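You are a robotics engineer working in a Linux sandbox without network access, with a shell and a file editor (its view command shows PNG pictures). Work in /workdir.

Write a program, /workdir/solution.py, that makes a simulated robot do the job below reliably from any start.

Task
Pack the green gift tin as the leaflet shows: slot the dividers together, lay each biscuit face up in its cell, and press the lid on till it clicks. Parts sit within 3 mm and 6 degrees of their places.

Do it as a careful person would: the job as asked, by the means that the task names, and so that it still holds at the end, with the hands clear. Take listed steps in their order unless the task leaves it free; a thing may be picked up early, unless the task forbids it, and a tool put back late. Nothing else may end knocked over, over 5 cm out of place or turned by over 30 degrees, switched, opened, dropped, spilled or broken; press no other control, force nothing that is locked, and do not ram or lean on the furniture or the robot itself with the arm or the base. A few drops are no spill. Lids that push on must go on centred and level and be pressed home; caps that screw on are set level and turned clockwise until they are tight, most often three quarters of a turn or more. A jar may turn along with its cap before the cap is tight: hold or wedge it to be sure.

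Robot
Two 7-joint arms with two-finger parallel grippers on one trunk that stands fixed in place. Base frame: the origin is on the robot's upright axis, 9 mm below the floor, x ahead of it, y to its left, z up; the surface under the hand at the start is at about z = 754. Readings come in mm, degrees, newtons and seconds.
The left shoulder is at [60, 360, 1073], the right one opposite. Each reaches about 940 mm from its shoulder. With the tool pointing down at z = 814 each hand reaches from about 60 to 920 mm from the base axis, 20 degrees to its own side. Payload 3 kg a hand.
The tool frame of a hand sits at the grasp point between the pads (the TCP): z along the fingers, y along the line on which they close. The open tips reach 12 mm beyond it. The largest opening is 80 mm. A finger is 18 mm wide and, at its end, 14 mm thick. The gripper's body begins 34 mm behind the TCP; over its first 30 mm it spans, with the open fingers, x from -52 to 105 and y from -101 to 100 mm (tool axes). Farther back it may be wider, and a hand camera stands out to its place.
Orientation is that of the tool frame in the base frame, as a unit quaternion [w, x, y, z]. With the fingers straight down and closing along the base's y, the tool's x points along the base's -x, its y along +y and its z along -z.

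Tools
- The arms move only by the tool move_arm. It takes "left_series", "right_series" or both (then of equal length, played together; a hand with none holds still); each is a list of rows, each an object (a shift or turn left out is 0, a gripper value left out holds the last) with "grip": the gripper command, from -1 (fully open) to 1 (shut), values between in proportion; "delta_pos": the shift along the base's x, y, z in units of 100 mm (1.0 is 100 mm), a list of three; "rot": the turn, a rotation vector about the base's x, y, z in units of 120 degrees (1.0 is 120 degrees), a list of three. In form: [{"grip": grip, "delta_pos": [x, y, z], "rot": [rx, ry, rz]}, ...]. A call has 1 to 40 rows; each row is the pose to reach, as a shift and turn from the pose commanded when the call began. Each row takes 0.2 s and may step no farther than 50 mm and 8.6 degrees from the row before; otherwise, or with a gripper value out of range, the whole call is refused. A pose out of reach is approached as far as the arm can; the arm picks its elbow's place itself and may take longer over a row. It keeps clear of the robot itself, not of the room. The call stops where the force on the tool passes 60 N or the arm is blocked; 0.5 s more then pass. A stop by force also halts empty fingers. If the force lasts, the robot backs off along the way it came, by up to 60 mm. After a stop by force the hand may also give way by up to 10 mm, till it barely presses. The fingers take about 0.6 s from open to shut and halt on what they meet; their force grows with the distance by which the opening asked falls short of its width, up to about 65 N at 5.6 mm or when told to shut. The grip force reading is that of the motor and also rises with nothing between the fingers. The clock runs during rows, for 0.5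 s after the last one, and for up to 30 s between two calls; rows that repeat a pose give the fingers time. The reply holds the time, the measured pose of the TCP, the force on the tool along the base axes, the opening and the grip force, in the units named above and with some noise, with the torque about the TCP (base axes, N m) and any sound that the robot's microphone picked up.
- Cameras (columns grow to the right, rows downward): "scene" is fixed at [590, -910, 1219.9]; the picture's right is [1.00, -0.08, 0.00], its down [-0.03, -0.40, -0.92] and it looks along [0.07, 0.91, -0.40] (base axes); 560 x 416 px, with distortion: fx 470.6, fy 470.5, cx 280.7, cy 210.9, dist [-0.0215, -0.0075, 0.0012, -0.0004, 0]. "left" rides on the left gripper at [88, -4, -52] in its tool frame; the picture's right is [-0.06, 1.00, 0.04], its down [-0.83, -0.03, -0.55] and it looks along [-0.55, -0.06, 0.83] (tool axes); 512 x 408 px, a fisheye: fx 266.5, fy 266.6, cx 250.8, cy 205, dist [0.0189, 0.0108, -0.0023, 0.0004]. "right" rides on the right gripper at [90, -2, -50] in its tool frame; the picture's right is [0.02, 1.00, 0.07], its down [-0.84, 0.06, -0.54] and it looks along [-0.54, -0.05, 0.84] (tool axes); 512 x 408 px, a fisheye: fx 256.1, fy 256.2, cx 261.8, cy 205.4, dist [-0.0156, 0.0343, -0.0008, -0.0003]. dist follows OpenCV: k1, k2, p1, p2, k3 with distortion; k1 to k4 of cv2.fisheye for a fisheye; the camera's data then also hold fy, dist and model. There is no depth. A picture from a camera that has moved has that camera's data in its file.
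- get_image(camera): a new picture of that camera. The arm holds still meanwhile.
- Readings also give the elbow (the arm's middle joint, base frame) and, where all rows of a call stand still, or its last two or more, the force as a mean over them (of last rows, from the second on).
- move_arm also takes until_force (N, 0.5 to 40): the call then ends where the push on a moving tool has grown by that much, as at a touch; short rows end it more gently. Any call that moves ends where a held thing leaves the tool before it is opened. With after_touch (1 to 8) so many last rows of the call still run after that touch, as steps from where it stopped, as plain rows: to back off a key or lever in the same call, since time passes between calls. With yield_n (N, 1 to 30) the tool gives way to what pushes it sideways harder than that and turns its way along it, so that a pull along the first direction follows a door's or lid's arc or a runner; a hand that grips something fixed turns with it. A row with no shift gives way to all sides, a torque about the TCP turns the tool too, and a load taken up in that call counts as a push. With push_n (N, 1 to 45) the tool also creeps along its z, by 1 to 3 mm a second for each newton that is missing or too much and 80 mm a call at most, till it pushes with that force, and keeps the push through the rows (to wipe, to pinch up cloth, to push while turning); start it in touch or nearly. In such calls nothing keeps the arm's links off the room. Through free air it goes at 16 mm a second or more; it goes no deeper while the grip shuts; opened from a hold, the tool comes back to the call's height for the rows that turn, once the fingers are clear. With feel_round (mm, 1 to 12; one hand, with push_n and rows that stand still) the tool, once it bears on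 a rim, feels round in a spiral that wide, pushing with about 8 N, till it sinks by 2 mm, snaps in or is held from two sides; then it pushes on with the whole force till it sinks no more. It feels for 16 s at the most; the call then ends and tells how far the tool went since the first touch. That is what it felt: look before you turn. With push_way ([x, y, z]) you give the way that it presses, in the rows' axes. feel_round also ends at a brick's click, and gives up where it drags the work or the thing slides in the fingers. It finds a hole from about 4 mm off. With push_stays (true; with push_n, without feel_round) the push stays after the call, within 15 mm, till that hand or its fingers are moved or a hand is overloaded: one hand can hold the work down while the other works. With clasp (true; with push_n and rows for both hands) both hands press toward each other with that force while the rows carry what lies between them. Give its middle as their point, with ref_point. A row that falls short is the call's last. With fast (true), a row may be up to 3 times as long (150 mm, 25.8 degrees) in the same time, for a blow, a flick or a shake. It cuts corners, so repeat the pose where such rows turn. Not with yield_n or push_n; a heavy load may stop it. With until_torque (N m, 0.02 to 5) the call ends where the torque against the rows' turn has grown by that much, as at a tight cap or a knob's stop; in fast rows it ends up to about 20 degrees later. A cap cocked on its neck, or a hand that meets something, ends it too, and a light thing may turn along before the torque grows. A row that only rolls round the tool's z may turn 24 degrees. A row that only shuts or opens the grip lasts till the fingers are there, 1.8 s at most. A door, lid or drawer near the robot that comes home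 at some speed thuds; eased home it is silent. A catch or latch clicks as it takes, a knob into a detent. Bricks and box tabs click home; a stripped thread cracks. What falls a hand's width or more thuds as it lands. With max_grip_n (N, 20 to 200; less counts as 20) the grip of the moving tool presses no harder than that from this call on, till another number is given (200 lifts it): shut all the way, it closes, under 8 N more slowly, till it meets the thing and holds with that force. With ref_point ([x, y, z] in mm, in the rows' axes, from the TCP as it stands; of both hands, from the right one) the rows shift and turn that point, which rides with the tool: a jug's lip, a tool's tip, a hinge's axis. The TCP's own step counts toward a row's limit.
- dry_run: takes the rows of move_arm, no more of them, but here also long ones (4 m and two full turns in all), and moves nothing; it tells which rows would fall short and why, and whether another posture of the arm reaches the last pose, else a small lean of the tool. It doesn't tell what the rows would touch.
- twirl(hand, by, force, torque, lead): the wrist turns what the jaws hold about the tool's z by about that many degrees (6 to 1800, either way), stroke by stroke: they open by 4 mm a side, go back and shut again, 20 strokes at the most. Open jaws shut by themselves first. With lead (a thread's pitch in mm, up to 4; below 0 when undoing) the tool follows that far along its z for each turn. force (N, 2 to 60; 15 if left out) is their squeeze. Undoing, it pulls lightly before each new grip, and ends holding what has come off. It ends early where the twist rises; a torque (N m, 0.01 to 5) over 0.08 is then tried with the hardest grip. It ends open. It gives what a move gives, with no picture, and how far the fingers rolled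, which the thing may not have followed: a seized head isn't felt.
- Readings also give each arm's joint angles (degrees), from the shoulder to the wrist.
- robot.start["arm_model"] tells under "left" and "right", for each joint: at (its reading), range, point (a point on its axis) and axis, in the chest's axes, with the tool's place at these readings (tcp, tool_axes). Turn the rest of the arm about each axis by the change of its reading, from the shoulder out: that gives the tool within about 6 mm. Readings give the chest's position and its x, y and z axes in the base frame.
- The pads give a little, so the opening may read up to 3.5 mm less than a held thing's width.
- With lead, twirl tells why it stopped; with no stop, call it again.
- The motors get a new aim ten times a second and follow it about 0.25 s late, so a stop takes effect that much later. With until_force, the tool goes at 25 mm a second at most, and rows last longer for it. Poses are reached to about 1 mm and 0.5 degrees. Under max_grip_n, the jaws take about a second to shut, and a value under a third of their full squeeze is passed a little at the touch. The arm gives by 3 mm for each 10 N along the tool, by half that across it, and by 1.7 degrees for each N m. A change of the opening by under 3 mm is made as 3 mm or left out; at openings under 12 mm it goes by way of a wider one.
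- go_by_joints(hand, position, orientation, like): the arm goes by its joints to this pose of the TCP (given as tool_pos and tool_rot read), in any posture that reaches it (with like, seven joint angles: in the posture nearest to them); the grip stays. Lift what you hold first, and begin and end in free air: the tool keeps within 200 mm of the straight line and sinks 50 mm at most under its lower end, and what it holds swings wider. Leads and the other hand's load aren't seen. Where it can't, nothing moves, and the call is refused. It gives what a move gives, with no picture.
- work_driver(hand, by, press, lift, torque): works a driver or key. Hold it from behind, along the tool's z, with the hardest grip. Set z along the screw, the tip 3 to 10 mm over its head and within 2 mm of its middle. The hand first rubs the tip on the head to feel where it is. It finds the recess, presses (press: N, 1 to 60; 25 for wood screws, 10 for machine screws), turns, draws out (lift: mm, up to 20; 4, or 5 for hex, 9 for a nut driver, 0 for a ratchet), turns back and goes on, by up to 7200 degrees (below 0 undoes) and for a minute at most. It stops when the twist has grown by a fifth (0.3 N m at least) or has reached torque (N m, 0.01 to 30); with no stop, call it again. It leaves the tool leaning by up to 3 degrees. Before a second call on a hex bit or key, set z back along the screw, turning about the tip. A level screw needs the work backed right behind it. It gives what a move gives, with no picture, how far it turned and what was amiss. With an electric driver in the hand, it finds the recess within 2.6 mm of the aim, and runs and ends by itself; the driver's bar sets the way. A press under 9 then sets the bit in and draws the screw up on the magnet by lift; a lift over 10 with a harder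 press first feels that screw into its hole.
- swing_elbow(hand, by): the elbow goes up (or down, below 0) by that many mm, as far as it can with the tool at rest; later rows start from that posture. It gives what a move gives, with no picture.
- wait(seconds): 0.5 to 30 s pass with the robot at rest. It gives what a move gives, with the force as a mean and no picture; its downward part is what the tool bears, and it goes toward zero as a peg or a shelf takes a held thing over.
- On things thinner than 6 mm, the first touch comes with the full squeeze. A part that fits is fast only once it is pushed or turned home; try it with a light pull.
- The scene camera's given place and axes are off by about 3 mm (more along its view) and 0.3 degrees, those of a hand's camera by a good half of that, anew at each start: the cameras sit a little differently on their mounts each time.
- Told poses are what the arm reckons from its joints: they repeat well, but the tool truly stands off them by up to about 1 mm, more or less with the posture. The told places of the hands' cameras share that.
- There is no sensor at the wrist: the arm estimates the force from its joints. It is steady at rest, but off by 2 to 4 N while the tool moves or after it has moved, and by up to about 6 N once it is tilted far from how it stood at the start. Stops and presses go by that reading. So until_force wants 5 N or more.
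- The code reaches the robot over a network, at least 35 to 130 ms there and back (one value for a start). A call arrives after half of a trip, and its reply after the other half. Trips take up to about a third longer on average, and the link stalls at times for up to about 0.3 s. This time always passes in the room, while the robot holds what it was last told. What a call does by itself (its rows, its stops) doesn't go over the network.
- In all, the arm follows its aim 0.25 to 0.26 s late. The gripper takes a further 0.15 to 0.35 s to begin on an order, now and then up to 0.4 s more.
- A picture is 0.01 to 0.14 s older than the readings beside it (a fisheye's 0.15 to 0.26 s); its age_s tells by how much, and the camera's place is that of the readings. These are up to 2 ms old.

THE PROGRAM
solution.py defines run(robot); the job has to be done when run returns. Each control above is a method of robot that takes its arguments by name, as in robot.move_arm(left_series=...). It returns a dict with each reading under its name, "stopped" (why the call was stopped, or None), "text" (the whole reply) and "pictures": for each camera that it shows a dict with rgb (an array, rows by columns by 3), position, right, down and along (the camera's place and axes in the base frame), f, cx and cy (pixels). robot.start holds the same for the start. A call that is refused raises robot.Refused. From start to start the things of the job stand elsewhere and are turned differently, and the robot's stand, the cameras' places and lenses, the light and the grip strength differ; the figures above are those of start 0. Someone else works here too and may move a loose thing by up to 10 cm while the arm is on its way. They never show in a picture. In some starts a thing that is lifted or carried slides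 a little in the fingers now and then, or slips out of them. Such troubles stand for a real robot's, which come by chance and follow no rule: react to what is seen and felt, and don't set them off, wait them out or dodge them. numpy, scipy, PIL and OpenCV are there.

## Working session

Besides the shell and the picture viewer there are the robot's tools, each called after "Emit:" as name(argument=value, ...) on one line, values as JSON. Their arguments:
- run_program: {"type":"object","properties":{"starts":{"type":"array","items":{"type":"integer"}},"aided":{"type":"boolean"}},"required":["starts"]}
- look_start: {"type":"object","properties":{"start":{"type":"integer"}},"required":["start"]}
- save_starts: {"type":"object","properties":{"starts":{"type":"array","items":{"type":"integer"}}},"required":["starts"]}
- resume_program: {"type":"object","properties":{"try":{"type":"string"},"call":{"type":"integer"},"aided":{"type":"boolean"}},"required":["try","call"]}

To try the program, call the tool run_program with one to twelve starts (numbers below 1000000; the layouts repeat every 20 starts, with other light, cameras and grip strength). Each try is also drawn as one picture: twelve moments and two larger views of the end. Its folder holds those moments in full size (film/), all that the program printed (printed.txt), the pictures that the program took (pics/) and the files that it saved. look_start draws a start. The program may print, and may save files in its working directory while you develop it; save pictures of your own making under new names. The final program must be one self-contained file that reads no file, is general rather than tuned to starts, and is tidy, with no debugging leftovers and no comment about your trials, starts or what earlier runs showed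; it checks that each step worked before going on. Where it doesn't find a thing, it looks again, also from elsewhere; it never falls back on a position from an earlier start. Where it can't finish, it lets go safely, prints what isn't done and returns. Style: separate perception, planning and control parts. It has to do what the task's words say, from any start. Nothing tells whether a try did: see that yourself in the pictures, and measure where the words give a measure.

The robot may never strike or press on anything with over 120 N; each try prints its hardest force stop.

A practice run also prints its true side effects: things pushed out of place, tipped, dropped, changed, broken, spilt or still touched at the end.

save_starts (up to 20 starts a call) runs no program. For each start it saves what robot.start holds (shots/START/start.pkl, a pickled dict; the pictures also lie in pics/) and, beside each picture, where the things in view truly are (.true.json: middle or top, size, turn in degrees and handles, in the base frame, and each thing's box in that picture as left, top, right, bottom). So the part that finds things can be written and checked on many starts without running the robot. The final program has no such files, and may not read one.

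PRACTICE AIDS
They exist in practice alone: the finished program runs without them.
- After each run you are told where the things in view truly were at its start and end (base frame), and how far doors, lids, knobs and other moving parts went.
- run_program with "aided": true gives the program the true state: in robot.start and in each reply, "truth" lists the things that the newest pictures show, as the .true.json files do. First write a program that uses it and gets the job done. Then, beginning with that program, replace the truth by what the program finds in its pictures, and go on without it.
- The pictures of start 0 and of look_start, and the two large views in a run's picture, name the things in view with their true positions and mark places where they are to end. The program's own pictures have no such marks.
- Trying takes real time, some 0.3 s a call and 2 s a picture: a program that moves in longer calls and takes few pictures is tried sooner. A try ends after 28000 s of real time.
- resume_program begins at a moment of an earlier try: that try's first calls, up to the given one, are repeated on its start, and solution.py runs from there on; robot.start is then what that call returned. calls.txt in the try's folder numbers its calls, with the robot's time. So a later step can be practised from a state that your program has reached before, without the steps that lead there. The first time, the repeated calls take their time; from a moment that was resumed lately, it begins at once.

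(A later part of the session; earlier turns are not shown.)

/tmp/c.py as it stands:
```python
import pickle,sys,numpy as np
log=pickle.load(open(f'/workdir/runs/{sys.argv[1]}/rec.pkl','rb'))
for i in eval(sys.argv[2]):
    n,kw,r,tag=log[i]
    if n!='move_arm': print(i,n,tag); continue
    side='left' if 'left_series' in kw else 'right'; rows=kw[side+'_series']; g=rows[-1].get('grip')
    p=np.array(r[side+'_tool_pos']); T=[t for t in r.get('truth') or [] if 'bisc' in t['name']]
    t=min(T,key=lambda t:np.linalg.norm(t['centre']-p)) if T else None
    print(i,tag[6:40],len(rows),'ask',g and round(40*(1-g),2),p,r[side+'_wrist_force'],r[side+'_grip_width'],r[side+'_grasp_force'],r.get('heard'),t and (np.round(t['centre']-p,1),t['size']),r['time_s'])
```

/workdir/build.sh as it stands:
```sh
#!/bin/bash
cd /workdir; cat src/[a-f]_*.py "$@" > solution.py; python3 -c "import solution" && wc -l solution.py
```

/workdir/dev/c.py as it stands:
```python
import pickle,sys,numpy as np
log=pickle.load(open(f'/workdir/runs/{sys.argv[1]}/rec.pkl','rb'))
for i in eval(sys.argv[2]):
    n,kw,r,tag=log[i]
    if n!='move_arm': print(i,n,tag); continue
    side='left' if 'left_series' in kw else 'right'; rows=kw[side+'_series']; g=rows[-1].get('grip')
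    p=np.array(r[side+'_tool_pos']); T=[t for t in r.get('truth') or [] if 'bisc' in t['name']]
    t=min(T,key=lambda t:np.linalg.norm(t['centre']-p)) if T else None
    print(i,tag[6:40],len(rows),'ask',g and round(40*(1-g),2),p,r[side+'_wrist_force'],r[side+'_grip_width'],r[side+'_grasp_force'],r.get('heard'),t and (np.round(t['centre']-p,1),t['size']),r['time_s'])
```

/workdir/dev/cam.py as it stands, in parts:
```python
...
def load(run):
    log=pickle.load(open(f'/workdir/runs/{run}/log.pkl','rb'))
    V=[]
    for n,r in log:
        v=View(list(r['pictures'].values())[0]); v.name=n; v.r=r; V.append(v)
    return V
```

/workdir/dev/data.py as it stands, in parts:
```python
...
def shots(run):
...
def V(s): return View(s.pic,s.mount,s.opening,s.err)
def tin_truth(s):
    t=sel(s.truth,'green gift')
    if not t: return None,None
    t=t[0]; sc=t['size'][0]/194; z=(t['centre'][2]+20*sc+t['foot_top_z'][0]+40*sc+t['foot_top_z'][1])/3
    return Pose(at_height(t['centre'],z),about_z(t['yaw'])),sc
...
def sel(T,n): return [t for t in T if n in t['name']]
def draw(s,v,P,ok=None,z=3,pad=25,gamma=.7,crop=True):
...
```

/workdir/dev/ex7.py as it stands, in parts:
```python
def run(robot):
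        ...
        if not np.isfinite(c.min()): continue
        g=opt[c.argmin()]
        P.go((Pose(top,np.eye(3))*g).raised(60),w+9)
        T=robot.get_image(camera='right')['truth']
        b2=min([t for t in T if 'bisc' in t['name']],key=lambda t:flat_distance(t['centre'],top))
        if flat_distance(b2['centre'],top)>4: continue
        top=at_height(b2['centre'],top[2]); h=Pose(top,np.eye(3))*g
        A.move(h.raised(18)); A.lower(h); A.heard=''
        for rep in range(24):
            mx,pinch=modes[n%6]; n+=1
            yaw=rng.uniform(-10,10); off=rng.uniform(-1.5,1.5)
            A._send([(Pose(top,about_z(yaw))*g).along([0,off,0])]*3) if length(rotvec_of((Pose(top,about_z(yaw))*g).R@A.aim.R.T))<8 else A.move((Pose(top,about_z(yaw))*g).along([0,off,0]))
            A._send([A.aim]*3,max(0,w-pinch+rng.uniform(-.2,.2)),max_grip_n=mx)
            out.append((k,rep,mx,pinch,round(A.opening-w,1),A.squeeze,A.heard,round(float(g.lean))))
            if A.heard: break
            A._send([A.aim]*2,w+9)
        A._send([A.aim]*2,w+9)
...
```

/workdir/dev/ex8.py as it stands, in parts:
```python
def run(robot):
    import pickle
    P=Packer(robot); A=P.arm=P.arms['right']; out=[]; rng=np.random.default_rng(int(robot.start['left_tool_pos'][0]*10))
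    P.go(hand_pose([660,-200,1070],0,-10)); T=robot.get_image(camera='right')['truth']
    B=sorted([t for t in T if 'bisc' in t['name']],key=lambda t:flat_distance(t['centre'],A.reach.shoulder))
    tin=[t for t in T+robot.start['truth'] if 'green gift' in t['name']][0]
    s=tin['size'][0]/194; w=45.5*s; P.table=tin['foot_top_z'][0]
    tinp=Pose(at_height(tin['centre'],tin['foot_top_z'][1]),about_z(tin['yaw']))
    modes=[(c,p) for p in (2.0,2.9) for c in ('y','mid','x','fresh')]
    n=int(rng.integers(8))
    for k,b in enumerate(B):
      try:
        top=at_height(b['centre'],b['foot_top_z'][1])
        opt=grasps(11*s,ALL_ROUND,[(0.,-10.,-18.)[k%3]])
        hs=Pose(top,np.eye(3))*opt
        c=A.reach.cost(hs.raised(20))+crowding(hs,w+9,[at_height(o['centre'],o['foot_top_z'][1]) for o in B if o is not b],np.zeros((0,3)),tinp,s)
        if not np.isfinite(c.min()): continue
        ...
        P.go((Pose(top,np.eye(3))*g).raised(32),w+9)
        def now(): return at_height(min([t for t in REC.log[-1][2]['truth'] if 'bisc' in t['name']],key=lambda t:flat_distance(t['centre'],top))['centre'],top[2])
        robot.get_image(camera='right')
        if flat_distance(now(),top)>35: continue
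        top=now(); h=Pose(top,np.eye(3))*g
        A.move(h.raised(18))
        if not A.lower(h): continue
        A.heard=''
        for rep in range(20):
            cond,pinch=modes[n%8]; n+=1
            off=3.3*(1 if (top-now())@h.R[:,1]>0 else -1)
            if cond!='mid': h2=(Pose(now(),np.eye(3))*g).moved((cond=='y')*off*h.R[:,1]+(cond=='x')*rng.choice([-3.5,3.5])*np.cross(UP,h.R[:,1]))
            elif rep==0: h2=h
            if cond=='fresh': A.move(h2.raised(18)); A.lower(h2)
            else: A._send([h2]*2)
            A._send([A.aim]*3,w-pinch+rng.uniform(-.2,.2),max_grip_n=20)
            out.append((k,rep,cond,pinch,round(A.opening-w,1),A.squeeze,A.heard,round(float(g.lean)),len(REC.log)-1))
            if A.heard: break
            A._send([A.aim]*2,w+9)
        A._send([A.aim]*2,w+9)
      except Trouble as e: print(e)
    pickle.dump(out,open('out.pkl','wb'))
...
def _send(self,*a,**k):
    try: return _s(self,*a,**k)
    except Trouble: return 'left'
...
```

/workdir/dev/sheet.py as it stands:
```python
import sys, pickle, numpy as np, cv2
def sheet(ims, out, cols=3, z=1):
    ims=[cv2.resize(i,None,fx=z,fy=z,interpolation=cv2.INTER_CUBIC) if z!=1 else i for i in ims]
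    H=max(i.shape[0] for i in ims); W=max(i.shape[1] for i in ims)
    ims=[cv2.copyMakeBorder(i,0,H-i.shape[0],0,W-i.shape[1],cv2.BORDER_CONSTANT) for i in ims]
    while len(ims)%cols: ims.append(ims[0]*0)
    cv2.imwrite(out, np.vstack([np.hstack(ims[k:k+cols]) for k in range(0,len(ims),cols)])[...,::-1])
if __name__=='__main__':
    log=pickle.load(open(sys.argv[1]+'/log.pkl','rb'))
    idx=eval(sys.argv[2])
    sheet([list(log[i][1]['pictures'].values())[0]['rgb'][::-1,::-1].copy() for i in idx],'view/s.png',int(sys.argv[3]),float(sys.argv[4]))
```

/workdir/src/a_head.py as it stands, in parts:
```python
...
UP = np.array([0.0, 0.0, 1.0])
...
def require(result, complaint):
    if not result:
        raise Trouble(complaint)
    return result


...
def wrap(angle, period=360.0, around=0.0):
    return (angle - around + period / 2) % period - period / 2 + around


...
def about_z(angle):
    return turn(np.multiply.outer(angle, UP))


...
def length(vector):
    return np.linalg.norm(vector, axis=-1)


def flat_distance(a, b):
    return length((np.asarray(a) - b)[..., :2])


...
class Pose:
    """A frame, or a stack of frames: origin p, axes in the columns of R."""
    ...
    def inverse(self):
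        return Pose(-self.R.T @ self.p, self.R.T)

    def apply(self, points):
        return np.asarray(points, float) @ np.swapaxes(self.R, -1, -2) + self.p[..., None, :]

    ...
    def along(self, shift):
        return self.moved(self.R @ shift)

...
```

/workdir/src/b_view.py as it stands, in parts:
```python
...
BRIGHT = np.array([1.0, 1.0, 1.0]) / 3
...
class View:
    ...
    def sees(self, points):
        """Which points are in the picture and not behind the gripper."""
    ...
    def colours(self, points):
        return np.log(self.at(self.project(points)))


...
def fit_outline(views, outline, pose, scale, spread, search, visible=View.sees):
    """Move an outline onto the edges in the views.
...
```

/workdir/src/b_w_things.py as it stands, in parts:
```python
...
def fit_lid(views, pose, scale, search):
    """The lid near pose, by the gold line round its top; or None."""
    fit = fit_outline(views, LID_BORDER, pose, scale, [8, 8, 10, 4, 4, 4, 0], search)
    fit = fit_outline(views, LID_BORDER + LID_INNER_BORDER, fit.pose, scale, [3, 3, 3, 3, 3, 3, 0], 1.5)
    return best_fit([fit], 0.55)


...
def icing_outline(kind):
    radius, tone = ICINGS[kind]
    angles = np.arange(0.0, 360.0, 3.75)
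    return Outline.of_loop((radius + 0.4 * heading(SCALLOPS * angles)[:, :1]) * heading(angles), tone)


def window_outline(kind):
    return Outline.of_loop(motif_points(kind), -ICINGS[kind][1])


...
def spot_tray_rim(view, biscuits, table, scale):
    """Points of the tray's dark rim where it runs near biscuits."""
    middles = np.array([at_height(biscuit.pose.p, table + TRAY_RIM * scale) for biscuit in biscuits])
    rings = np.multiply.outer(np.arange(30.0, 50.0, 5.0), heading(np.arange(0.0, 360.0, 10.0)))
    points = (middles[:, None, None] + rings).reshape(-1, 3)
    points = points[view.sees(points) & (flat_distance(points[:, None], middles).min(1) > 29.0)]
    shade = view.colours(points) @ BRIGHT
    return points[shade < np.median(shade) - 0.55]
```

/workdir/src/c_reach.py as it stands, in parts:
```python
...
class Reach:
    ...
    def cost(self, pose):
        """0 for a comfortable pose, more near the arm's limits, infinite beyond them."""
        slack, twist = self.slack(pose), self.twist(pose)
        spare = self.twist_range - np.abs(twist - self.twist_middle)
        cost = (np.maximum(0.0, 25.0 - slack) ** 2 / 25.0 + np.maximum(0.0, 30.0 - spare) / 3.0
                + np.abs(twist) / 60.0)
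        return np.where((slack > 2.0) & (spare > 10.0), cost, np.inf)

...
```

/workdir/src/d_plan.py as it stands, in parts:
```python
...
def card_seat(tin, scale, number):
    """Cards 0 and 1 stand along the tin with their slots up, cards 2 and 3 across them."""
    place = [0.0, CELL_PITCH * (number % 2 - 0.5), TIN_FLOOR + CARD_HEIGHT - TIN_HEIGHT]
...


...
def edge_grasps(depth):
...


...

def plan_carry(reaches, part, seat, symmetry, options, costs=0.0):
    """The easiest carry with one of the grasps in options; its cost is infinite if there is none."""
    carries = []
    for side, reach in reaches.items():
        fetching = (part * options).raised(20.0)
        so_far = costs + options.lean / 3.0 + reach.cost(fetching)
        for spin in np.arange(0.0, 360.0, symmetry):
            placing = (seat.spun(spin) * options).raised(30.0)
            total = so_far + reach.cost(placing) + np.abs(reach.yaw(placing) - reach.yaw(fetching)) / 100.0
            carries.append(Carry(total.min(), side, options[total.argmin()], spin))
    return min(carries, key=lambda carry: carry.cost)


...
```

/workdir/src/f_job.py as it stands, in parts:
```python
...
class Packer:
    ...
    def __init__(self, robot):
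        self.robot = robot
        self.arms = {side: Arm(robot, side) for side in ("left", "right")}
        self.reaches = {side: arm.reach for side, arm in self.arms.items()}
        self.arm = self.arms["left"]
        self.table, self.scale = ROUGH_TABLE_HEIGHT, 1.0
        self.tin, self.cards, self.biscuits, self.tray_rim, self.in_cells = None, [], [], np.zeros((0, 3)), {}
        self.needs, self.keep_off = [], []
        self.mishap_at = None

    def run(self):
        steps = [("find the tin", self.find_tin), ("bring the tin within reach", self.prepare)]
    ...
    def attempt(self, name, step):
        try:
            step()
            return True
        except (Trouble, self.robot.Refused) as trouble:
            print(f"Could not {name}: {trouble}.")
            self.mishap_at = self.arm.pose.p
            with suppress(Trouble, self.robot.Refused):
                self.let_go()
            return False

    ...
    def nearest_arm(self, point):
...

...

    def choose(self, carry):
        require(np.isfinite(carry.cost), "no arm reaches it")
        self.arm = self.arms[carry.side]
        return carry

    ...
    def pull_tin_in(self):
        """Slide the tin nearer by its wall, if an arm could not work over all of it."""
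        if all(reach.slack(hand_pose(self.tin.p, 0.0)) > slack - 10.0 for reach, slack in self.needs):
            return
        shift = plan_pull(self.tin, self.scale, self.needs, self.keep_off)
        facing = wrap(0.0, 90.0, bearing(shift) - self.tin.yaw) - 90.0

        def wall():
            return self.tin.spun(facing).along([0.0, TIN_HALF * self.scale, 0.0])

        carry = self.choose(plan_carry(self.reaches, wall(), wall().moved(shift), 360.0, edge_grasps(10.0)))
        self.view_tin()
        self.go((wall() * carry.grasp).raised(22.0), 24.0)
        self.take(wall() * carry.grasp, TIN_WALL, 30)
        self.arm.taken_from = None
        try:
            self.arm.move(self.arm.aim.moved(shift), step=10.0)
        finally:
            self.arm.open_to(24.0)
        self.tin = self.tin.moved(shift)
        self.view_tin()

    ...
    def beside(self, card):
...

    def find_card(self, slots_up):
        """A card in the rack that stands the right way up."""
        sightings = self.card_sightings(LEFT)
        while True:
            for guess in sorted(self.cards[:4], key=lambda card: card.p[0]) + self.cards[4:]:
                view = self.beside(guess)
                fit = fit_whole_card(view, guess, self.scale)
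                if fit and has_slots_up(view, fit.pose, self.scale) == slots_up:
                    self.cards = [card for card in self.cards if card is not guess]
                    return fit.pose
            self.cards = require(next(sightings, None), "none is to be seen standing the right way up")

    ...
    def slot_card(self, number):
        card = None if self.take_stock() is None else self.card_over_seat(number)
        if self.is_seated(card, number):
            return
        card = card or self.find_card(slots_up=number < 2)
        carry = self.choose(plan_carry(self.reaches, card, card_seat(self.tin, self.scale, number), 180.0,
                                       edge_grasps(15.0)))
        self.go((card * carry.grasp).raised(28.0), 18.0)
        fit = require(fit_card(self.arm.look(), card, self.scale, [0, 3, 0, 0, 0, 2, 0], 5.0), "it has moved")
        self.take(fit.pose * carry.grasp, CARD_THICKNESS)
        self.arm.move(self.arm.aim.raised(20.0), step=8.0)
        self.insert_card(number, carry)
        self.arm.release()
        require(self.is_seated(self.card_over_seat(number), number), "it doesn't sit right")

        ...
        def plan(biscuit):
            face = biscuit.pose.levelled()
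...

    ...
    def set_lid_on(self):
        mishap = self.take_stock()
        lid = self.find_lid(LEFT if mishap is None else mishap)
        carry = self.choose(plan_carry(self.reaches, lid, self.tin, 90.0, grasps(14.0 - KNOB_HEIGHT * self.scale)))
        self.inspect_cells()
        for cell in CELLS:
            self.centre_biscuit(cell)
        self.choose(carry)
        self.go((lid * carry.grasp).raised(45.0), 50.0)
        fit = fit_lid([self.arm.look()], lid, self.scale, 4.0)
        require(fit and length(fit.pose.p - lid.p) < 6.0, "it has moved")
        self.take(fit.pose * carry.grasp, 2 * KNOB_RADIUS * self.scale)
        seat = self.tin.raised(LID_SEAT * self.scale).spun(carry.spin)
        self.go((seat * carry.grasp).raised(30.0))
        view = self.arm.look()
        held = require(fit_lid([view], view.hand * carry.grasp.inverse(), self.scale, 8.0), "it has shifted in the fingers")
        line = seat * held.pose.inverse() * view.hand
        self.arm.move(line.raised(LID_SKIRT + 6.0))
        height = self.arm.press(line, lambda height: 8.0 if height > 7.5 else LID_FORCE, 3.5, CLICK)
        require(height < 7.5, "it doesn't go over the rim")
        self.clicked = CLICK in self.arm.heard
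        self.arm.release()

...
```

```bash
cd /workdir && python3 - <<'EOF'
p='src/b_w_things.py'; s=open(p).read()
a=s.index('    points = points[view.sees(points) &')
s=s[:a]+'''    shade = view.colours(points) @ BRIGHT
    bare = view.sees(points) & (flat_distance(points[:, None], middles).min(1) > 29.0)
    return points[bare & (shade < np.median(shade) - 0.55)]
'''
open(p,'w').write(s)
p='src/d_plan.py'; s=open(p).read()
s=s.replace('''def plan_carry(reaches, part, seat, symmetry, options, costs=0.0):
    """The easiest carry with one of the grasps in options; its cost is infinite if there is none."""''','''def plan_carry(reaches, side_at_work, part, seat, symmetry, options, costs=0.0):
    """The easiest carry with one of the grasps in options; its cost is infinite if there is none."""''')
s=s.replace("so_far = costs + options.lean / 3.0 + reach.cost(fetching)","so_far = costs + 2.0 * (side != side_at_work) + options.lean / 3.0 + reach.cost(fetching)")
open(p,'w').write(s)
p='src/f_job.py'; s=open(p).read()
s=s.replace("plan_carry(self.reaches, ","self.plan(")
s=s.replace("        self.reaches = {side: arm.reach for side, arm in self.arms.items()}\n","")
s=s.replace("    def choose(self, carry):",'''    def plan(self, *task):
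        return plan_carry({side: arm.reach for side, arm in self.arms.items()}, self.arm.side, *task)

    def choose(self, carry):''')
s=s.replace("        self.mishap_at = None\n\n    def run","        self.mishap_at, self.clicked = None, False\n\n    def run")
s=s.replace("except (Trouble, self.robot.Refused) as trouble","except Exception as trouble")
s=s.replace('''card_seat(self.tin, self.scale, number), 180.0,
                                       edge_grasps(15.0)))''','''card_seat(self.tin, self.scale, number), 180.0, edge_grasps(15.0)))''')
s=s.replace('''                view = self.beside(guess)
''','''                self.arm = self.nearest_arm(guess.p)
                view = self.beside(guess)
''')
s=s.replace('''        held = require(fit_lid([view], view.hand * carry.grasp.inverse(), self.scale, 8.0), "it has shifted in the fingers")
        line = seat * held.pose.inverse() * view.hand''','''        held = fit_lid([view], view.hand * carry.grasp.inverse(), self.scale, 8.0)
        line = seat * require(held, "it has shifted in the fingers").pose.inverse() * view.hand''')
open(p,'w').write(s)
EOF
./build.sh dev/rec.py; awk 'length>120{print FILENAME": "FNR}' src/*.py
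```

```text
1375 solution.py
```

Emit:
run_program(starts=[200,205,210,212], aided=true)

```text
start 200: the program ran to its end; ended at 509 s after 287 calls; force stops 0; side effects: none; picture: runs/020_start200/film.png
truly, at the start (base frame, mm): green gift tin middle [783.0, 23.0, 774.0], turned -88.0 degrees; card divider middle [614.0, 252.0, 775.0], turned 103.0 degrees; card divider middle [646.0, 259.0, 775.0], turned 103.0 degrees; card divider middle [679.0, 267.0, 775.0], turned 103.0 degrees; card divider middle [711.0, 274.0, 775.0], turned 103.0 degrees; chocolate sandwich biscuit middle [641.0, -197.0, 766.0], turned 61.0 degrees; chocolate sandwich biscuit middle [638.0, -264.0, 766.0], turned -69.0 degrees; chocolate sandwich biscuit middle [714.0, -372.0, 766.0], turned 116.0 degrees; chocolate sandwich biscuit middle [813.0, -310.0, 766.0], turned 54.0 degrees; apricot sandwich biscuit middle [634.0, -359.0, 766.0], turned 69.0 degrees; apricot sandwich biscuit middle [723.0, -189.0, 766.0], turned 69.0 degrees; apricot sandwich biscuit middle [701.0, -294.0, 766.0], turned -163.0 degrees; apricot sandwich biscuit middle [826.0, -386.0, 766.0], turned -161.0 degrees; raspberry sandwich biscuit middle [816.0, -182.0, 766.0], turned -39.0 degrees; gift tin lid middle [844.0, 407.0, 783.0], turned 151.0 degrees; divider board middle [768.0, 288.0, 761.0], turned -77.0 degrees
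truly, at the end (base frame, mm): green gift tin middle [746.0, 33.0, 774.0], turned -87.0 degrees; card divider middle [744.0, 64.0, 774.0], turned -177.0 degrees; card divider middle [748.0, 1.0, 774.0], turned -177.0 degrees; card divider middle [714.0, 31.0, 774.0], turned 93.0 degrees; card divider middle [778.0, 34.0, 774.0], turned 93.0 degrees; chocolate sandwich biscuit middle [639.0, -197.0, 766.0], turned 62.0 degrees; chocolate sandwich biscuit middle [638.0, -264.0, 766.0], turned -69.0 degrees; chocolate sandwich biscuit middle [714.0, -372.0, 766.0], turned 116.0 degrees; chocolate sandwich biscuit middle [813.0, -310.0, 766.0], turned 54.0 degrees; apricot sandwich biscuit middle [634.0, -359.0, 766.0], turned 69.0 degrees; apricot sandwich biscuit middle [723.0, -189.0, 766.0], turned 69.0 degrees; apricot sandwich biscuit middle [701.0, -294.0, 766.0], turned -163.0 degrees; apricot sandwich biscuit middle [826.0, -386.0, 766.0], turned -161.0 degrees; raspberry sandwich biscuit middle [816.0, -182.0, 766.0], turned -39.0 degrees; gift tin lid middle [844.0, 407.0, 783.0], turned 151.0 degrees; small baking tray middle [724.0, -285.0, 760.0], turned -90.0 degrees
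Could not lay the chocolate biscuit in cell (1, 1): it has shifted in the fingers.
Could not lay the chocolate biscuit in cell (1, 1): it has shifted in the fingers.
Could not lay the chocolate biscuit in cell (1, 1): it has shifted in the fingers.
Could not lay the chocolate biscuit in cell (1, 1): it has shifted in the fingers.
Not done: lay the chocolate biscuit in cell (1, 1); lay the chocolate biscuit in cell (1, -1); lay the chocolate biscuit in cell (-1, 1); lay the chocolate biscuit in cell (-1, -1); lay the apricot biscuit in cell (1, 0); lay the apricot biscuit in cell (0, 1); lay the apricot biscuit in cell (0, -1); lay the apricot biscuit in cell (-1, 0); lay the raspberry biscuit in cell (0, 0); set the lid on; press the lid home.

start 205: the program ran to its end; ended at 577 s after 315 calls; force stops 0; side effects: none; picture: runs/020_start205/film.png
truly, at the start (base frame, mm): green gift tin middle [780.0, -53.0, 762.0], turned 83.0 degrees; card divider middle [613.0, 233.0, 763.0], turned -84.0 degrees; card divider middle [648.0, 237.0, 763.0], turned 96.0 degrees; card divider middle [683.0, 241.0, 763.0], turned 96.0 degrees; card divider middle [717.0, 245.0, 763.0], turned 96.0 degrees; chocolate sandwich biscuit middle [677.0, -333.0, 753.0], turned -128.0 degrees; chocolate sandwich biscuit middle [581.0, -415.0, 753.0], turned -22.0 degrees; chocolate sandwich biscuit middle [649.0, -520.0, 753.0], turned 124.0 degrees; chocolate sandwich biscuit middle [790.0, -333.0, 753.0], turned -167.0 degrees; apricot sandwich biscuit middle [574.0, -494.0, 752.0], turned 165.0 degrees; apricot sandwich biscuit middle [617.0, -349.0, 752.0], turned 140.0 degrees; apricot sandwich biscuit middle [667.0, -447.0, 752.0], turned -124.0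 degrees; apricot sandwich biscuit middle [760.0, -512.0, 752.0], turned -108.0 degrees; raspberry sandwich biscuit middle [749.0, -443.0, 752.0], turned -101.0 degrees; gift tin lid middle [904.0, 330.0, 772.0], turned 154.0 degrees; small baking tray middle [683.0, -433.0, 746.0], turned -97.0 degrees
truly, at the end (base frame, mm): green gift tin middle [722.0, -16.0, 762.0], turned 83.0 degrees; card divider middle [726.0, 18.0, 762.0], turned -7.0 degrees; card divider middle [718.0, -49.0, 762.0], turned 173.0 degrees; card divider middle [688.0, -12.0, 762.0], turned 83.0 degrees; card divider middle [755.0, -20.0, 762.0], turned 83.0 degrees; chocolate sandwich biscuit middle [678.0, -334.0, 753.0], turned -136.0 degrees; chocolate sandwich biscuit middle [581.0, -415.0, 753.0], turned -22.0 degrees; chocolate sandwich biscuit middle [649.0, -520.0, 753.0], turned 124.0 degrees; chocolate sandwich biscuit middle [790.0, -333.0, 753.0], turned -167.0 degrees; apricot sandwich biscuit middle [574.0, -494.0, 752.0], turned 165.0 degrees; apricot sandwich biscuit middle [617.0, -349.0, 752.0], turned 140.0 degrees; apricot sandwich biscuit middle [667.0, -447.0, 752.0], turned -124.0 degrees; apricot sandwich biscuit middle [760.0, -512.0, 752.0], turned -108.0 degrees; raspberry sandwich biscuit middle [749.0, -443.0, 752.0], turned -101.0 degrees; gift tin lid middle [904.0, 330.0, 772.0], turned 154.0 degrees; small baking tray middle [683.0, -433.0, 746.0], turned -97.0 degrees
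Could not lay the chocolate biscuit in cell (1, 1): it has shifted in the fingers.
Could not lay the chocolate biscuit in cell (1, 1): it has shifted in the fingers.
Could not lay the chocolate biscuit in cell (1, 1): it has shifted in the fingers.
Could not lay the chocolate biscuit in cell (1, 1): it has shifted in the fingers.
Not done: lay the chocolate biscuit in cell (1, 1); lay the chocolate biscuit in cell (1, -1); lay the chocolate biscuit in cell (-1, 1); lay the chocolate biscuit in cell (-1, -1); lay the apricot biscuit in cell (1, 0); lay the apricot biscuit in cell (0, 1); lay the apricot biscuit in cell (0, -1); lay the apricot biscuit in cell (-1, 0); lay the raspberry biscuit in cell (0, 0); set the lid on; press the lid home.

start 210: the program ran to its end; ended at 522 s after 293 calls; force stops 0; side effects: none; picture: runs/020_start210/film.png
truly, at the start (base frame, mm): green gift tin middle [760.0, 107.0, 757.0], turned 86.0 degrees; card divider middle [518.0, 371.0, 758.0], turned 87.0 degrees; card divider middle [551.0, 369.0, 758.0], turned 87.0 degrees; card divider middle [584.0, 367.0, 758.0], turned 87.0 degrees; card divider middle [617.0, 365.0, 758.0], turned 87.0 degrees; chocolate sandwich biscuit middle [597.0, -176.0, 749.0], turned -118.0 degrees; chocolate sandwich biscuit middle [574.0, -292.0, 749.0], turned -16.0 degrees; chocolate sandwich biscuit middle [688.0, -388.0, 749.0], turned 45.0 degrees; chocolate sandwich biscuit middle [797.0, -275.0, 749.0], turned 154.0 degrees; apricot sandwich biscuit middle [570.0, -360.0, 749.0], turned -44.0 degrees; apricot sandwich biscuit middle [696.0, -201.0, 749.0], turned -83.0 degrees; apricot sandwich biscuit middle [681.0, -267.0, 749.0], turned 103.0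 degrees; apricot sandwich biscuit middle [790.0, -377.0, 749.0], turned -101.0 degrees; raspberry sandwich biscuit middle [775.0, -165.0, 749.0], turned 146.0 degrees; gift tin lid middle [783.0, 424.0, 768.0], turned -33.0 degrees; small baking tray middle [692.0, -273.0, 743.0], turned -89.0 degrees
truly, at the end (base frame, mm): green gift tin middle [726.0, 85.0, 757.0], turned 85.0 degrees; card divider middle [723.0, 53.0, 757.0], turned -5.0 degrees; card divider middle [729.0, 116.0, 757.0], turned -5.0 degrees; card divider middle [694.0, 87.0, 757.0], turned 85.0 degrees; card divider middle [758.0, 82.0, 757.0], turned 85.0 degrees; chocolate sandwich biscuit middle [795.0, 142.0, 749.0], turned -96.0 degrees; chocolate sandwich biscuit middle [574.0, -293.0, 749.0], turned -15.0 degrees; chocolate sandwich biscuit middle [688.0, -388.0, 749.0], turned 45.0 degrees; chocolate sandwich biscuit middle [797.0, -276.0, 749.0], turned 154.0 degrees; apricot sandwich biscuit middle [570.0, -360.0, 749.0], turned -44.0 degrees; apricot sandwich biscuit middle [696.0, -201.0, 749.0], turned -83.0 degrees; apricot sandwich biscuit middle [681.0, -267.0, 749.0], turned 103.0 degrees; apricot sandwich biscuit middle [790.0, -377.0, 749.0], turned -101.0 degrees; raspberry sandwich biscuit middle [775.0, -165.0, 749.0], turned 146.0 degrees; gift tin lid middle [783.0, 424.0, 768.0], turned -33.0 degrees; small baking tray middle [692.0, -273.0, 743.0], turned -89.0 degrees
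Could not lay the chocolate biscuit in cell (1, -1): it has shifted in the fingers.
Could not lay the chocolate biscuit in cell (1, -1): it has shifted in the fingers.
Could not lay the chocolate biscuit in cell (1, -1): it has shifted in the fingers.
Could not lay the chocolate biscuit in cell (1, -1): it has shifted in the fingers.
Not done: lay the chocolate biscuit in cell (1, -1); lay the chocolate biscuit in cell (-1, 1); lay the chocolate biscuit in cell (-1, -1); lay the apricot biscuit in cell (1, 0); lay the apricot biscuit in cell (0, 1); lay the apricot biscuit in cell (0, -1); lay the apricot biscuit in cell (-1, 0); lay the raspberry biscuit in cell (0, 0); set the lid on; press the lid home.

start 212: the program ran to its end; ended at 751 s after 411 calls; force stops 0; side effects: linzer chocolate broken; picture: runs/020_start212/film.png
truly, at the start (base frame, mm): green gift tin middle [698.0, 232.0, 756.0], turned -101.0 degrees; card divider middle [441.0, 521.0, 757.0], turned 88.0 degrees; card divider middle [472.0, 519.0, 757.0], turned 88.0 degrees; card divider middle [504.0, 518.0, 757.0], turned 88.0 degrees; card divider middle [535.0, 517.0, 757.0], turned 88.0 degrees; chocolate sandwich biscuit middle [594.0, -53.0, 748.0], turned -111.0 degrees; chocolate sandwich biscuit middle [564.0, -153.0, 748.0], turned 99.0 degrees; chocolate sandwich biscuit middle [668.0, -226.0, 748.0], turned 59.0 degrees; chocolate sandwich biscuit middle [762.0, -121.0, 748.0], turned -16.0 degrees; apricot sandwich biscuit middle [597.0, -198.0, 748.0], turned 151.0 degrees; apricot sandwich biscuit middle [740.0, -38.0, 748.0], turned 77.0 degrees; apricot sandwich biscuit middle [679.0, -152.0, 748.0], turned 173.0 degrees; apricot sandwich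 biscuit middle [744.0, -209.0, 748.0], turned -156.0 degrees; raspberry sandwich biscuit middle [653.0, -61.0, 748.0], turned 80.0 degrees; gift tin lid middle [660.0, 513.0, 767.0], turned 88.0 degrees; small baking tray middle [669.0, -128.0, 743.0], turned -89.0 degrees
truly, at the end (base frame, mm): green gift tin middle [636.0, 198.0, 756.0], turned -101.0 degrees; card divider middle [631.0, 168.0, 756.0], turned -10.0 degrees; card divider middle [642.0, 228.0, 756.0], turned -11.0 degrees; card divider middle [607.0, 203.0, 756.0], turned 80.0 degrees; card divider middle [666.0, 192.0, 756.0], turned 79.0 degrees; chocolate sandwich biscuit middle [707.0, 246.0, 748.0], turned -100.0 degrees; chocolate sandwich biscuit middle [685.0, 126.0, 748.0], turned 109.0 degrees; chocolate sandwich biscuit middle [669.0, -225.0, 748.0], turned 58.0 degrees; chocolate sandwich biscuit middle [-10511.0, 17192.0, -60001.0], turned -16.0 degrees; apricot sandwich biscuit middle [597.0, -198.0, 748.0], turned 151.0 degrees; apricot sandwich biscuit middle [740.0, -38.0, 748.0], turned 77.0 degrees; apricot sandwich biscuit middle [679.0, -152.0, 748.0], turned 173.0 degrees; apricot sandwich biscuit middle [744.0, -209.0, 748.0], turned -156.0 degrees; raspberry sandwich biscuit middle [653.0, -61.0, 748.0], turned 80.0 degrees; gift tin lid middle [660.0, 513.0, 767.0], turned 88.0 degrees; small baking tray middle [669.0, -128.0, 743.0], turned -89.0 degrees
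Could not lay the chocolate biscuit in cell (-1, 1): it slipped out of the fingers.
Could not lay the chocolate biscuit in cell (-1, 1): it has shifted in the fingers.
Could not lay the chocolate biscuit in cell (-1, 1): it has shifted in the fingers.
Could not lay the chocolate biscuit in cell (-1, 1): it has shifted in the fingers.
Not done: lay the chocolate biscuit in cell (-1, 1); lay the chocolate biscuit in cell (-1, -1); lay the apricot biscuit in cell (1, 0); lay the apricot biscuit in cell (0, 1); lay the apricot biscuit in cell (0, -1); lay the apricot biscuit in cell (-1, 0); lay the raspberry biscuit in cell (0, 0); set the lid on; press the lid home.
```

```bash
cd /workdir && grep -h -E "tin \[|cradle|!!|cells" runs/020*/notes.txt | cut -c1-230
cat > dev/t_hand.py <<'EOF'
exec(open('/workdir/dev/data.py').read())
ims=[]
for run in sys.argv[1:]:
  S=shots(run); sc=[tin_truth(s)[1] for s in S if s.truth and tin_truth(s)[1]][0]
  for s in S:
    if s.stack.startswith('look<deliver_biscuit'):
        v=V(s); t=min(sel(s.truth,'bisc'),key=lambda t:length(t['centre']-v.hand.p)); kind=t['name'].split()[0]
        pose=Pose(np.array(t['centre'])+7.65*sc*UP,about_z(t['yaw']))
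        o=window_outline(kind)+icing_outline(kind)
        f=fit_outline([v],o,pose,sc,[1,1,2,3,3,8,0],3.0)
        print(run,s.i,'%.2f'%f.support,f.matched[:60].sum(),f.seen[:60].sum(),f.matched[60:].sum(),f.seen[60:].sum(),f.pose.p-pose.p,'%.1f %.1f'%(f.pose.lean,wrap(f.pose.yaw-pose.yaw)))
        ims.append(draw(s,v,f.pose.apply(sc*o.points)[f.seen>0],f.matched[f.seen>0],z=2,pad=15,gamma=1))
sheet(ims[::2],'view/hand.png',4)
EOF
python3 dev/t_hand.py 020_start{200,205,210,212}
```

```text
[11] tin [782.14  22.36 794.39] 2.27 0.99 754.73 ([783.0, 23.0, 774.0], -88.0, 1.0, [754.0, 794.0])
[175] cradle left -0.41 15.1 lean 9.87
[184] cells
[210] cradle left 0.29 16.1 lean 9.78
[219] cells
[245] cradle left -0.41 17.1 lean 9.98
[255] cells
[280] cradle left 0.29 15.9 lean 10.06
[23] tin [779.49 -52.93 782.33] -7.17 1.06 740.07 ([780.0, -53.0, 762.0], 83.0, 1.062, [741.0, 783.0])
[206] cradle right 0.34 7.9 lean 17.82
[215] cells
[240] cradle right 0.34 5.9 lean 18.09
[249] cells
[274] cradle right 0.34 6.3 lean 18.06
[283] cells
[308] cradle right 0.34 8.3 lean 18.12
[11] tin [759.82 106.49 776.12] -4.09 1.01 735.86 ([760.0, 107.0, 757.0], 86.0, 1.005, [737.0, 777.0])
[176] cradle left -0.29 4.6 lean 0.26
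[185] cells c1.0/2(1.6/1)
[193] cradle right -0.09 5.0 lean 10.1
[202] cells c1.0/1(1.6/1)
[223] cradle right -0.09 5.4 lean 10.02
[233] cells c1.0/1(1.6/1)
[254] cradle right -0.09 4.2 lean 10.01
[264] cells c0.9/1(1.6/1)
[285] cradle right -0.09 6.6 lean 9.88
[11] tin [697.87 231.17 773.07] -10.85 0.96 734.79 ([698.0, 232.0, 756.0], -101.0, 0.948, [737.0, 775.0])
[182] cradle left -0.65 12.3 lean 0.23
[191] cells c1.1/0(0.2/-1)
[198] cradle left -0.85 11.0 lean 0.36
[207] cells c1.1/-1(0.2/-1) c0.4/-0(1.3/0)
[215] !! open_to<cradle<w<fetch_biscuit<lay_biscuit stopped in row 3 (right hand): the held thing left the tool; the commanded pose is now the measured one crash []
[218] cells c0.8/-1(0.2/-1) c0.5/1(1.3/0)
[277] cradle right -0.45 13.4 lean 18.14
[286] cells c0.8/-1(0.2/-1) c0.6/-0(1.3/0)
[339] cradle right -0.65 15.7 lean 18.18
[348] cells c0.8/-1(0.2/-1) c0.5/-1(1.3/0)
[403] cradle right -0.65 11.9 lean 18.5
020_start200 178 0.59 27 60 38 50 [ 1.38 -2.04 -2.37] 3.4 -1.9
020_start200 213 0.46 15 60 36 52 [-0.55 -0.68 -0.73] 2.3 -0.3
020_start200 248 0.60 26 60 39 49 [ 0.96 -0.42 -1.2 ] 2.6 0.7
020_start200 283 0.50 16 60 40 52 [ 0.42 -1.28 -1.78] 2.4 -0.5
020_start205 209 0.51 5 60 53 53 [-0.45  0.31 -0.94] 2.2 3.2
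020_start205 243 0.46 4 60 48 53 [ 0.53 -0.62 -1.86] 2.2 2.0
020_start205 277 0.50 4 60 52 52 [-0.27  0.35 -1.48] 2.0 6.1
020_start205 311 0.47 0 60 53 53 [-0.34  0.12 -0.79] 2.1 1.3
020_start210 179 0.69 35 60 41 50 [ 0.55 -0.75 -0.77] 2.4 0.8
020_start210 196 0.62 38 60 30 49 [ 0.31 -0.16 -0.96] 3.5 0.8
020_start210 226 0.55 28 60 33 51 [ 1.81  0.29 -1.85] 2.7 -3.5
020_start210 257 0.57 31 60 32 51 [ 0.64 -0.29 -2.04] 2.9 -0.5
020_start210 288 0.63 38 60 32 51 [ 0.78 -0.1  -0.93] 2.6 -1.1
020_start212 185 0.76 34 60 48 48 [ 0.56  0.35 -0.43] 2.0 -0.2
020_start212 201 0.75 33 60 47 47 [-0.11 -0.24 -0.35] 1.9 0.1
020_start212 280 0.59 16 60 49 51 [ 0.75 -0.69 -0.49] 2.2 0.4
020_start212 342 0.59 16 60 49 50 [ 0.39 -0.41 -1.26] 1.7 -2.6
020_start212 406 0.59 14 60 51 51 [ 0.46 -0.44 -0.67] 1.9 -1.0
```

View /workdir/view/hand.png

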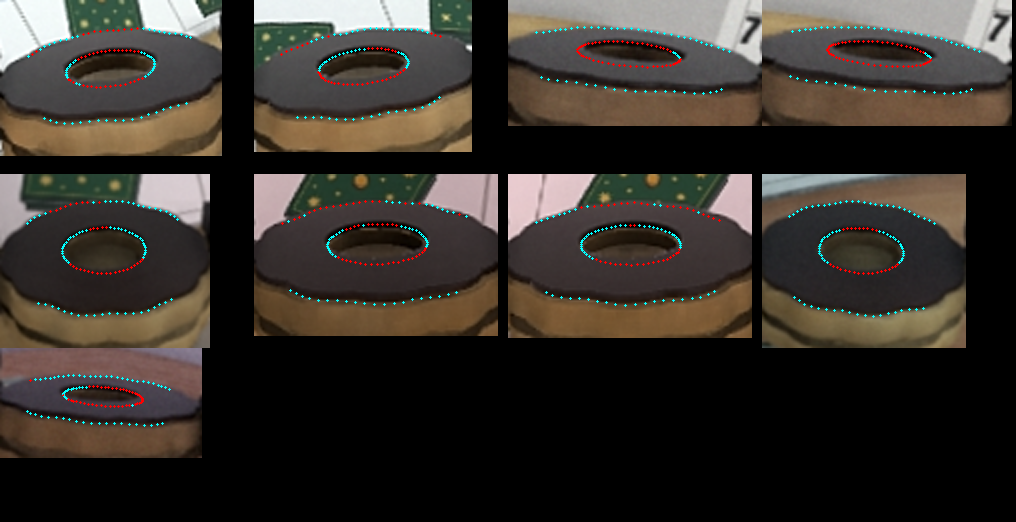

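```bash
cd /workdir && python3 dev/c.py 020_start212 "[181,182,198,212,213,214,215,216,276,277,339,403]"; python3 - <<'EOF'
import pickle,glob
for f in sorted(glob.glob('runs/0[12][0234]_*/rec.pkl')):
    log=pickle.load(open(f,'rb')); S={}
    for l in log[:60]:
        for t in l[2].get('truth') or []: S.setdefault(t['name'][:9],t['size'])
    print(f[5:17],*[(k[:4],*map(int,v)) for k,v in sorted(S.items()) if k[:4] in('card','gree','gift','smal','choc','apri')])
EOF
```

```text
181 <genexpr><_follow<lower<fetch_bisc 6 ask None [593.2 -52.9 757.8] [0.8, -1.5, 0.7] 52.9 0.0 None (array([ 0.8, -0.1, -9.8]), [44.0, 44.0, 15.0]) 264.4
182 open_to<cradle<w<fetch_biscuit<lay 3 ask 41.5 [593.1 -52.9 757.6] [1.0, -1.6, 0.6] 42.8 12.3 None (array([ 0.9, -0.1, -9.6]), [44.0, 44.0, 15.0]) 266.7
198 open_to<cradle<w<fetch_biscuit<lay 3 ask 41.5 [ 563.4 -153.3  757.7] [1.8, -1.5, 3.0] 42.6 11.0 None (array([ 0.6, -0.7, -9.7]), [44.0, 44.0, 15.0]) 289.1
212 get_image look<fetch_biscuit<lay_biscuit
213 <genexpr><_follow<move<fetch_biscu 2 ask None [ 759.2 -121.6  776.1] [1.7, -1.4, 0.2] 52.1 0.1 None (array([  2.8,   0.6, -28.1]), [44.0, 44.0, 15.0]) 312.6
214 <genexpr><_follow<lower<fetch_bisc 6 ask None [ 759.5 -121.6  758.1] [1.4, -2.0, 1.5] 52.1 0.0 None (array([  2.5,   0.6, -10.1]), [44.0, 44.0, 15.0]) 314.4
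215 open_to<cradle<w<fetch_biscuit<lay 3 ask 41.5 [ 759.5 -121.6  758.2] [1.3, -2.1, 1.5] 41.8 0.0 crash (array([-19.5,  83.6, -10.2]), [44.0, 44.0, 14.0]) 316.1
216 <genexpr><_follow<move<let_go 5 ask None [ 759.3 -121.8  860.8] [0.7, -0.5, 0.8] 41.8 0.1 None (array([ -80.3,  -30.2, -112.8]), [44.0, 44.0, 14.0]) 317.7
276 <genexpr><_follow<lower<fetch_bisc 6 ask None [ 666.  -230.5  759. ] [-0.1, 0.7, -0.1] 52.7 0.1 None (array([  2. ,   4.5, -11. ]), [44.0, 44.0, 15.0]) 454.7
277 open_to<cradle<w<fetch_biscuit<lay 3 ask 41.5 [ 665.5 -230.4  759. ] [0.3, 0.3, -0.1] 43.0 13.4 None (array([  2.5,   4.4, -11. ]), [44.0, 44.0, 15.0]) 457.0
339 open_to<cradle<w<fetch_biscuit<lay 3 ask 41.5 [ 665.9 -229.9  758.5] [2.3, 0.9, 2.3] 42.8 15.7 None (array([  2.1,   3.9, -10.5]), [44.0, 44.0, 15.0]) 593.7
403 open_to<cradle<w<fetch_biscuit<lay 3 ask 41.5 [ 665.6 -229.9  759.6] [0.5, 0.8, 1.6] 42.8 11.9 None (array([  2.4,   4.9, -11.6]), [44.0, 44.0, 15.0]) 733.8
010_start6/r ('apri', 46, 46, 15) ('card', 186, 3, 32) ('choc', 46, 46, 16) ('gift', 201, 201, 36) ('gree', 194, 194, 40) ('smal', 294, 336, 13)
012_start100 ('apri', 46, 46, 15) ('card', 186, 2, 32) ('choc', 46, 46, 16) ('gift', 201, 201, 36) ('gree', 194, 194, 40) ('smal', 310, 329, 11)
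012_start101 ('apri', 44, 44, 14) ('card', 176, 2, 30) ('choc', 44, 44, 15) ('gift', 190, 190, 34) ('gree', 183, 183, 38) ('smal', 299, 311, 11)
012_start102 ('apri', 46, 46, 15) ('card', 186, 3, 32) ('choc', 46, 46, 16) ('gift', 201, 201, 36) ('gree', 194, 194, 40) ('smal', 269, 335, 12)
012_start103 ('apri', 47, 47, 15) ('card', 187, 3, 32) ('choc', 47, 47, 16) ('gift', 203, 203, 36) ('gree', 195, 195, 40) ('smal', 275, 291, 12)
012_start104 ('apri', 49, 49, 16) ('card', 195, 3, 34) ('choc', 49, 49, 17) ('gift', 211, 211, 38) ('gree', 204, 204, 42) ('smal', 293, 315, 12)
012_start105 ('apri', 49, 49, 16) ('card', 197, 3, 34) ('choc', 49, 49, 17) ('gift', 214, 214, 38) ('gree', 206, 206, 42) ('smal', 302, 290, 11)
012_start107 ('apri', 45, 45, 15) ('card', 180, 2, 31) ('choc', 45, 45, 15) ('gift', 194, 194, 35) ('gree', 187, 187, 39) ('smal', 313, 328, 11)
012_start108 ('apri', 45, 45, 15) ('card', 180, 2, 31) ('choc', 45, 45, 15) ('gift', 194, 194, 35) ('gree', 187, 187, 39) ('smal', 284, 327, 12)
012_start109 ('apri', 43, 43, 14) ('card', 173, 2, 30) ('choc', 43, 43, 15) ('gift', 187, 187, 33) ('gree', 180, 180, 37) ('smal', 288, 327, 11)
012_start110 ('apri', 46, 46, 15) ('card', 187, 3, 32) ('choc', 46, 46, 16) ('gift', 202, 202, 36) ('gree', 195, 195, 40) ('smal', 307, 335, 12)
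013_start111 ('apri', 45, 45, 15) ('card', 183, 2, 31) ('choc', 45, 45, 16) ('gift', 198, 198, 35) ('gree', 191, 191, 39) ('smal', 276, 291, 12)
013_start112 ('apri', 44, 44, 14) ('card', 177, 2, 30) ('choc', 44, 44, 15) ('gift', 191, 191, 34) ('gree', 184, 184, 38) ('smal', 297, 295, 12)
013_start113 ('apri', 47, 47, 15) ('card', 191, 3, 33) ('choc', 47, 47, 16) ('gift', 206, 206, 37) ('gree', 199, 199, 41) ('smal', 284, 316, 12)
013_start114 ('apri', 50, 50, 16) ('card', 200, 3, 34) ('choc', 50, 50, 17) ('gift', 216, 216, 39) ('gree', 209, 209, 43) ('smal', 313, 316, 11)
013_start115 ('apri', 48, 48, 16) ('card', 195, 3, 34) ('choc', 48, 48, 17) ('gift', 211, 211, 38) ('gree', 204, 204, 42) ('smal', 281, 328, 12)
013_start116 ('apri', 43, 43, 14) ('card', 174, 2, 30) ('choc', 43, 43, 15) ('gift', 189, 189, 34) ('gree', 182, 182, 37) ('smal', 275, 329, 13)
013_start117 ('apri', 46, 46, 15) ('card', 184, 2, 32) ('choc', 46, 46, 16) ('gift', 199, 199, 36) ('gree', 192, 192, 40) ('smal', 269, 304, 13)
013_start119 ('apri', 44, 44, 15) ('card', 179, 2, 31) ('choc', 44, 44, 15) ('gift', 193, 193, 35) ('gree', 186, 186, 38) ('smal', 281, 295, 11)
014_start203 ('apri', 47, 47, 15) ('card', 187, 3, 32) ('choc', 47, 47, 16) ('gift', 203, 203, 36) ('gree', 195, 195, 40) ('smal', 275, 291, 12)
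014_start204 ('apri', 49, 49, 16) ('card', 195, 3, 34) ('choc', 49, 49, 17) ('gift', 211, 211, 38) ('gree', 204, 204, 42) ('smal', 293, 315, 12)
020_start200 ('apri', 46, 46, 15) ('card', 186, 2, 32) ('choc', 46, 46, 16) ('gift', 201, 201, 36) ('gree', 194, 194, 40) ('smal', 310, 329, 11)
020_start205 ('apri', 49, 49, 16) ('card', 197, 3, 34) ('choc', 49, 49, 17) ('gift', 214, 214, 38) ('gree', 206, 206, 42) ('smal', 302, 290, 11)
020_start210 ('apri', 46, 46, 15) ('card', 187, 3, 32) ('choc', 46, 46, 16) ('gift', 202, 202, 36) ('gree', 195, 195, 40) ('smal', 307, 335, 12)Traceback (most recent call last):
  File "<stdin>", line 5, in <module>
KeyError: 'size'
```

```bash
cd /workdir && python3 - <<'EOF'
s=open('dev/ex8.py').read()
s=s.replace("modes=[(c,p) for p in (2.0,2.9) for c in ('y','mid','x','fresh')]","modes=[(c,p) for p in (1.5,2.1) for c in ('cap','free','twocap','twofree')]")
a=s.index("            off=3.3"); b=s.index("            out.append")
s=s[:a]+'''            A._send([(Pose(now(),about_z(rng.uniform(-4,4)))*g).along([0,rng.uniform(-1,1),0])]*2)
            ask=w-pinch+rng.uniform(-.25,.25); mx=20 if 'cap' in cond else 200
            if 'two' in cond: A._send([A.aim]*2,ask+4.,max_grip_n=mx)
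            A._send([A.aim]*3,ask,max_grip_n=mx)
'''+s[b:]
s=s.replace("len(REC.log)-1))","len(REC.log)-1,round(w-ask,2)))").replace("            A._send([A.aim]*2,w+9)\n        A","            A._send([A.aim]*2,w+9+rng.uniform(-1,1))\n        A").replace("range(20)","range(24)")
open('dev/ex9.py','w').write(s)
EOF
./build.sh dev/ex9.py dev/rec.py
```

```text
1419 solution.py
```

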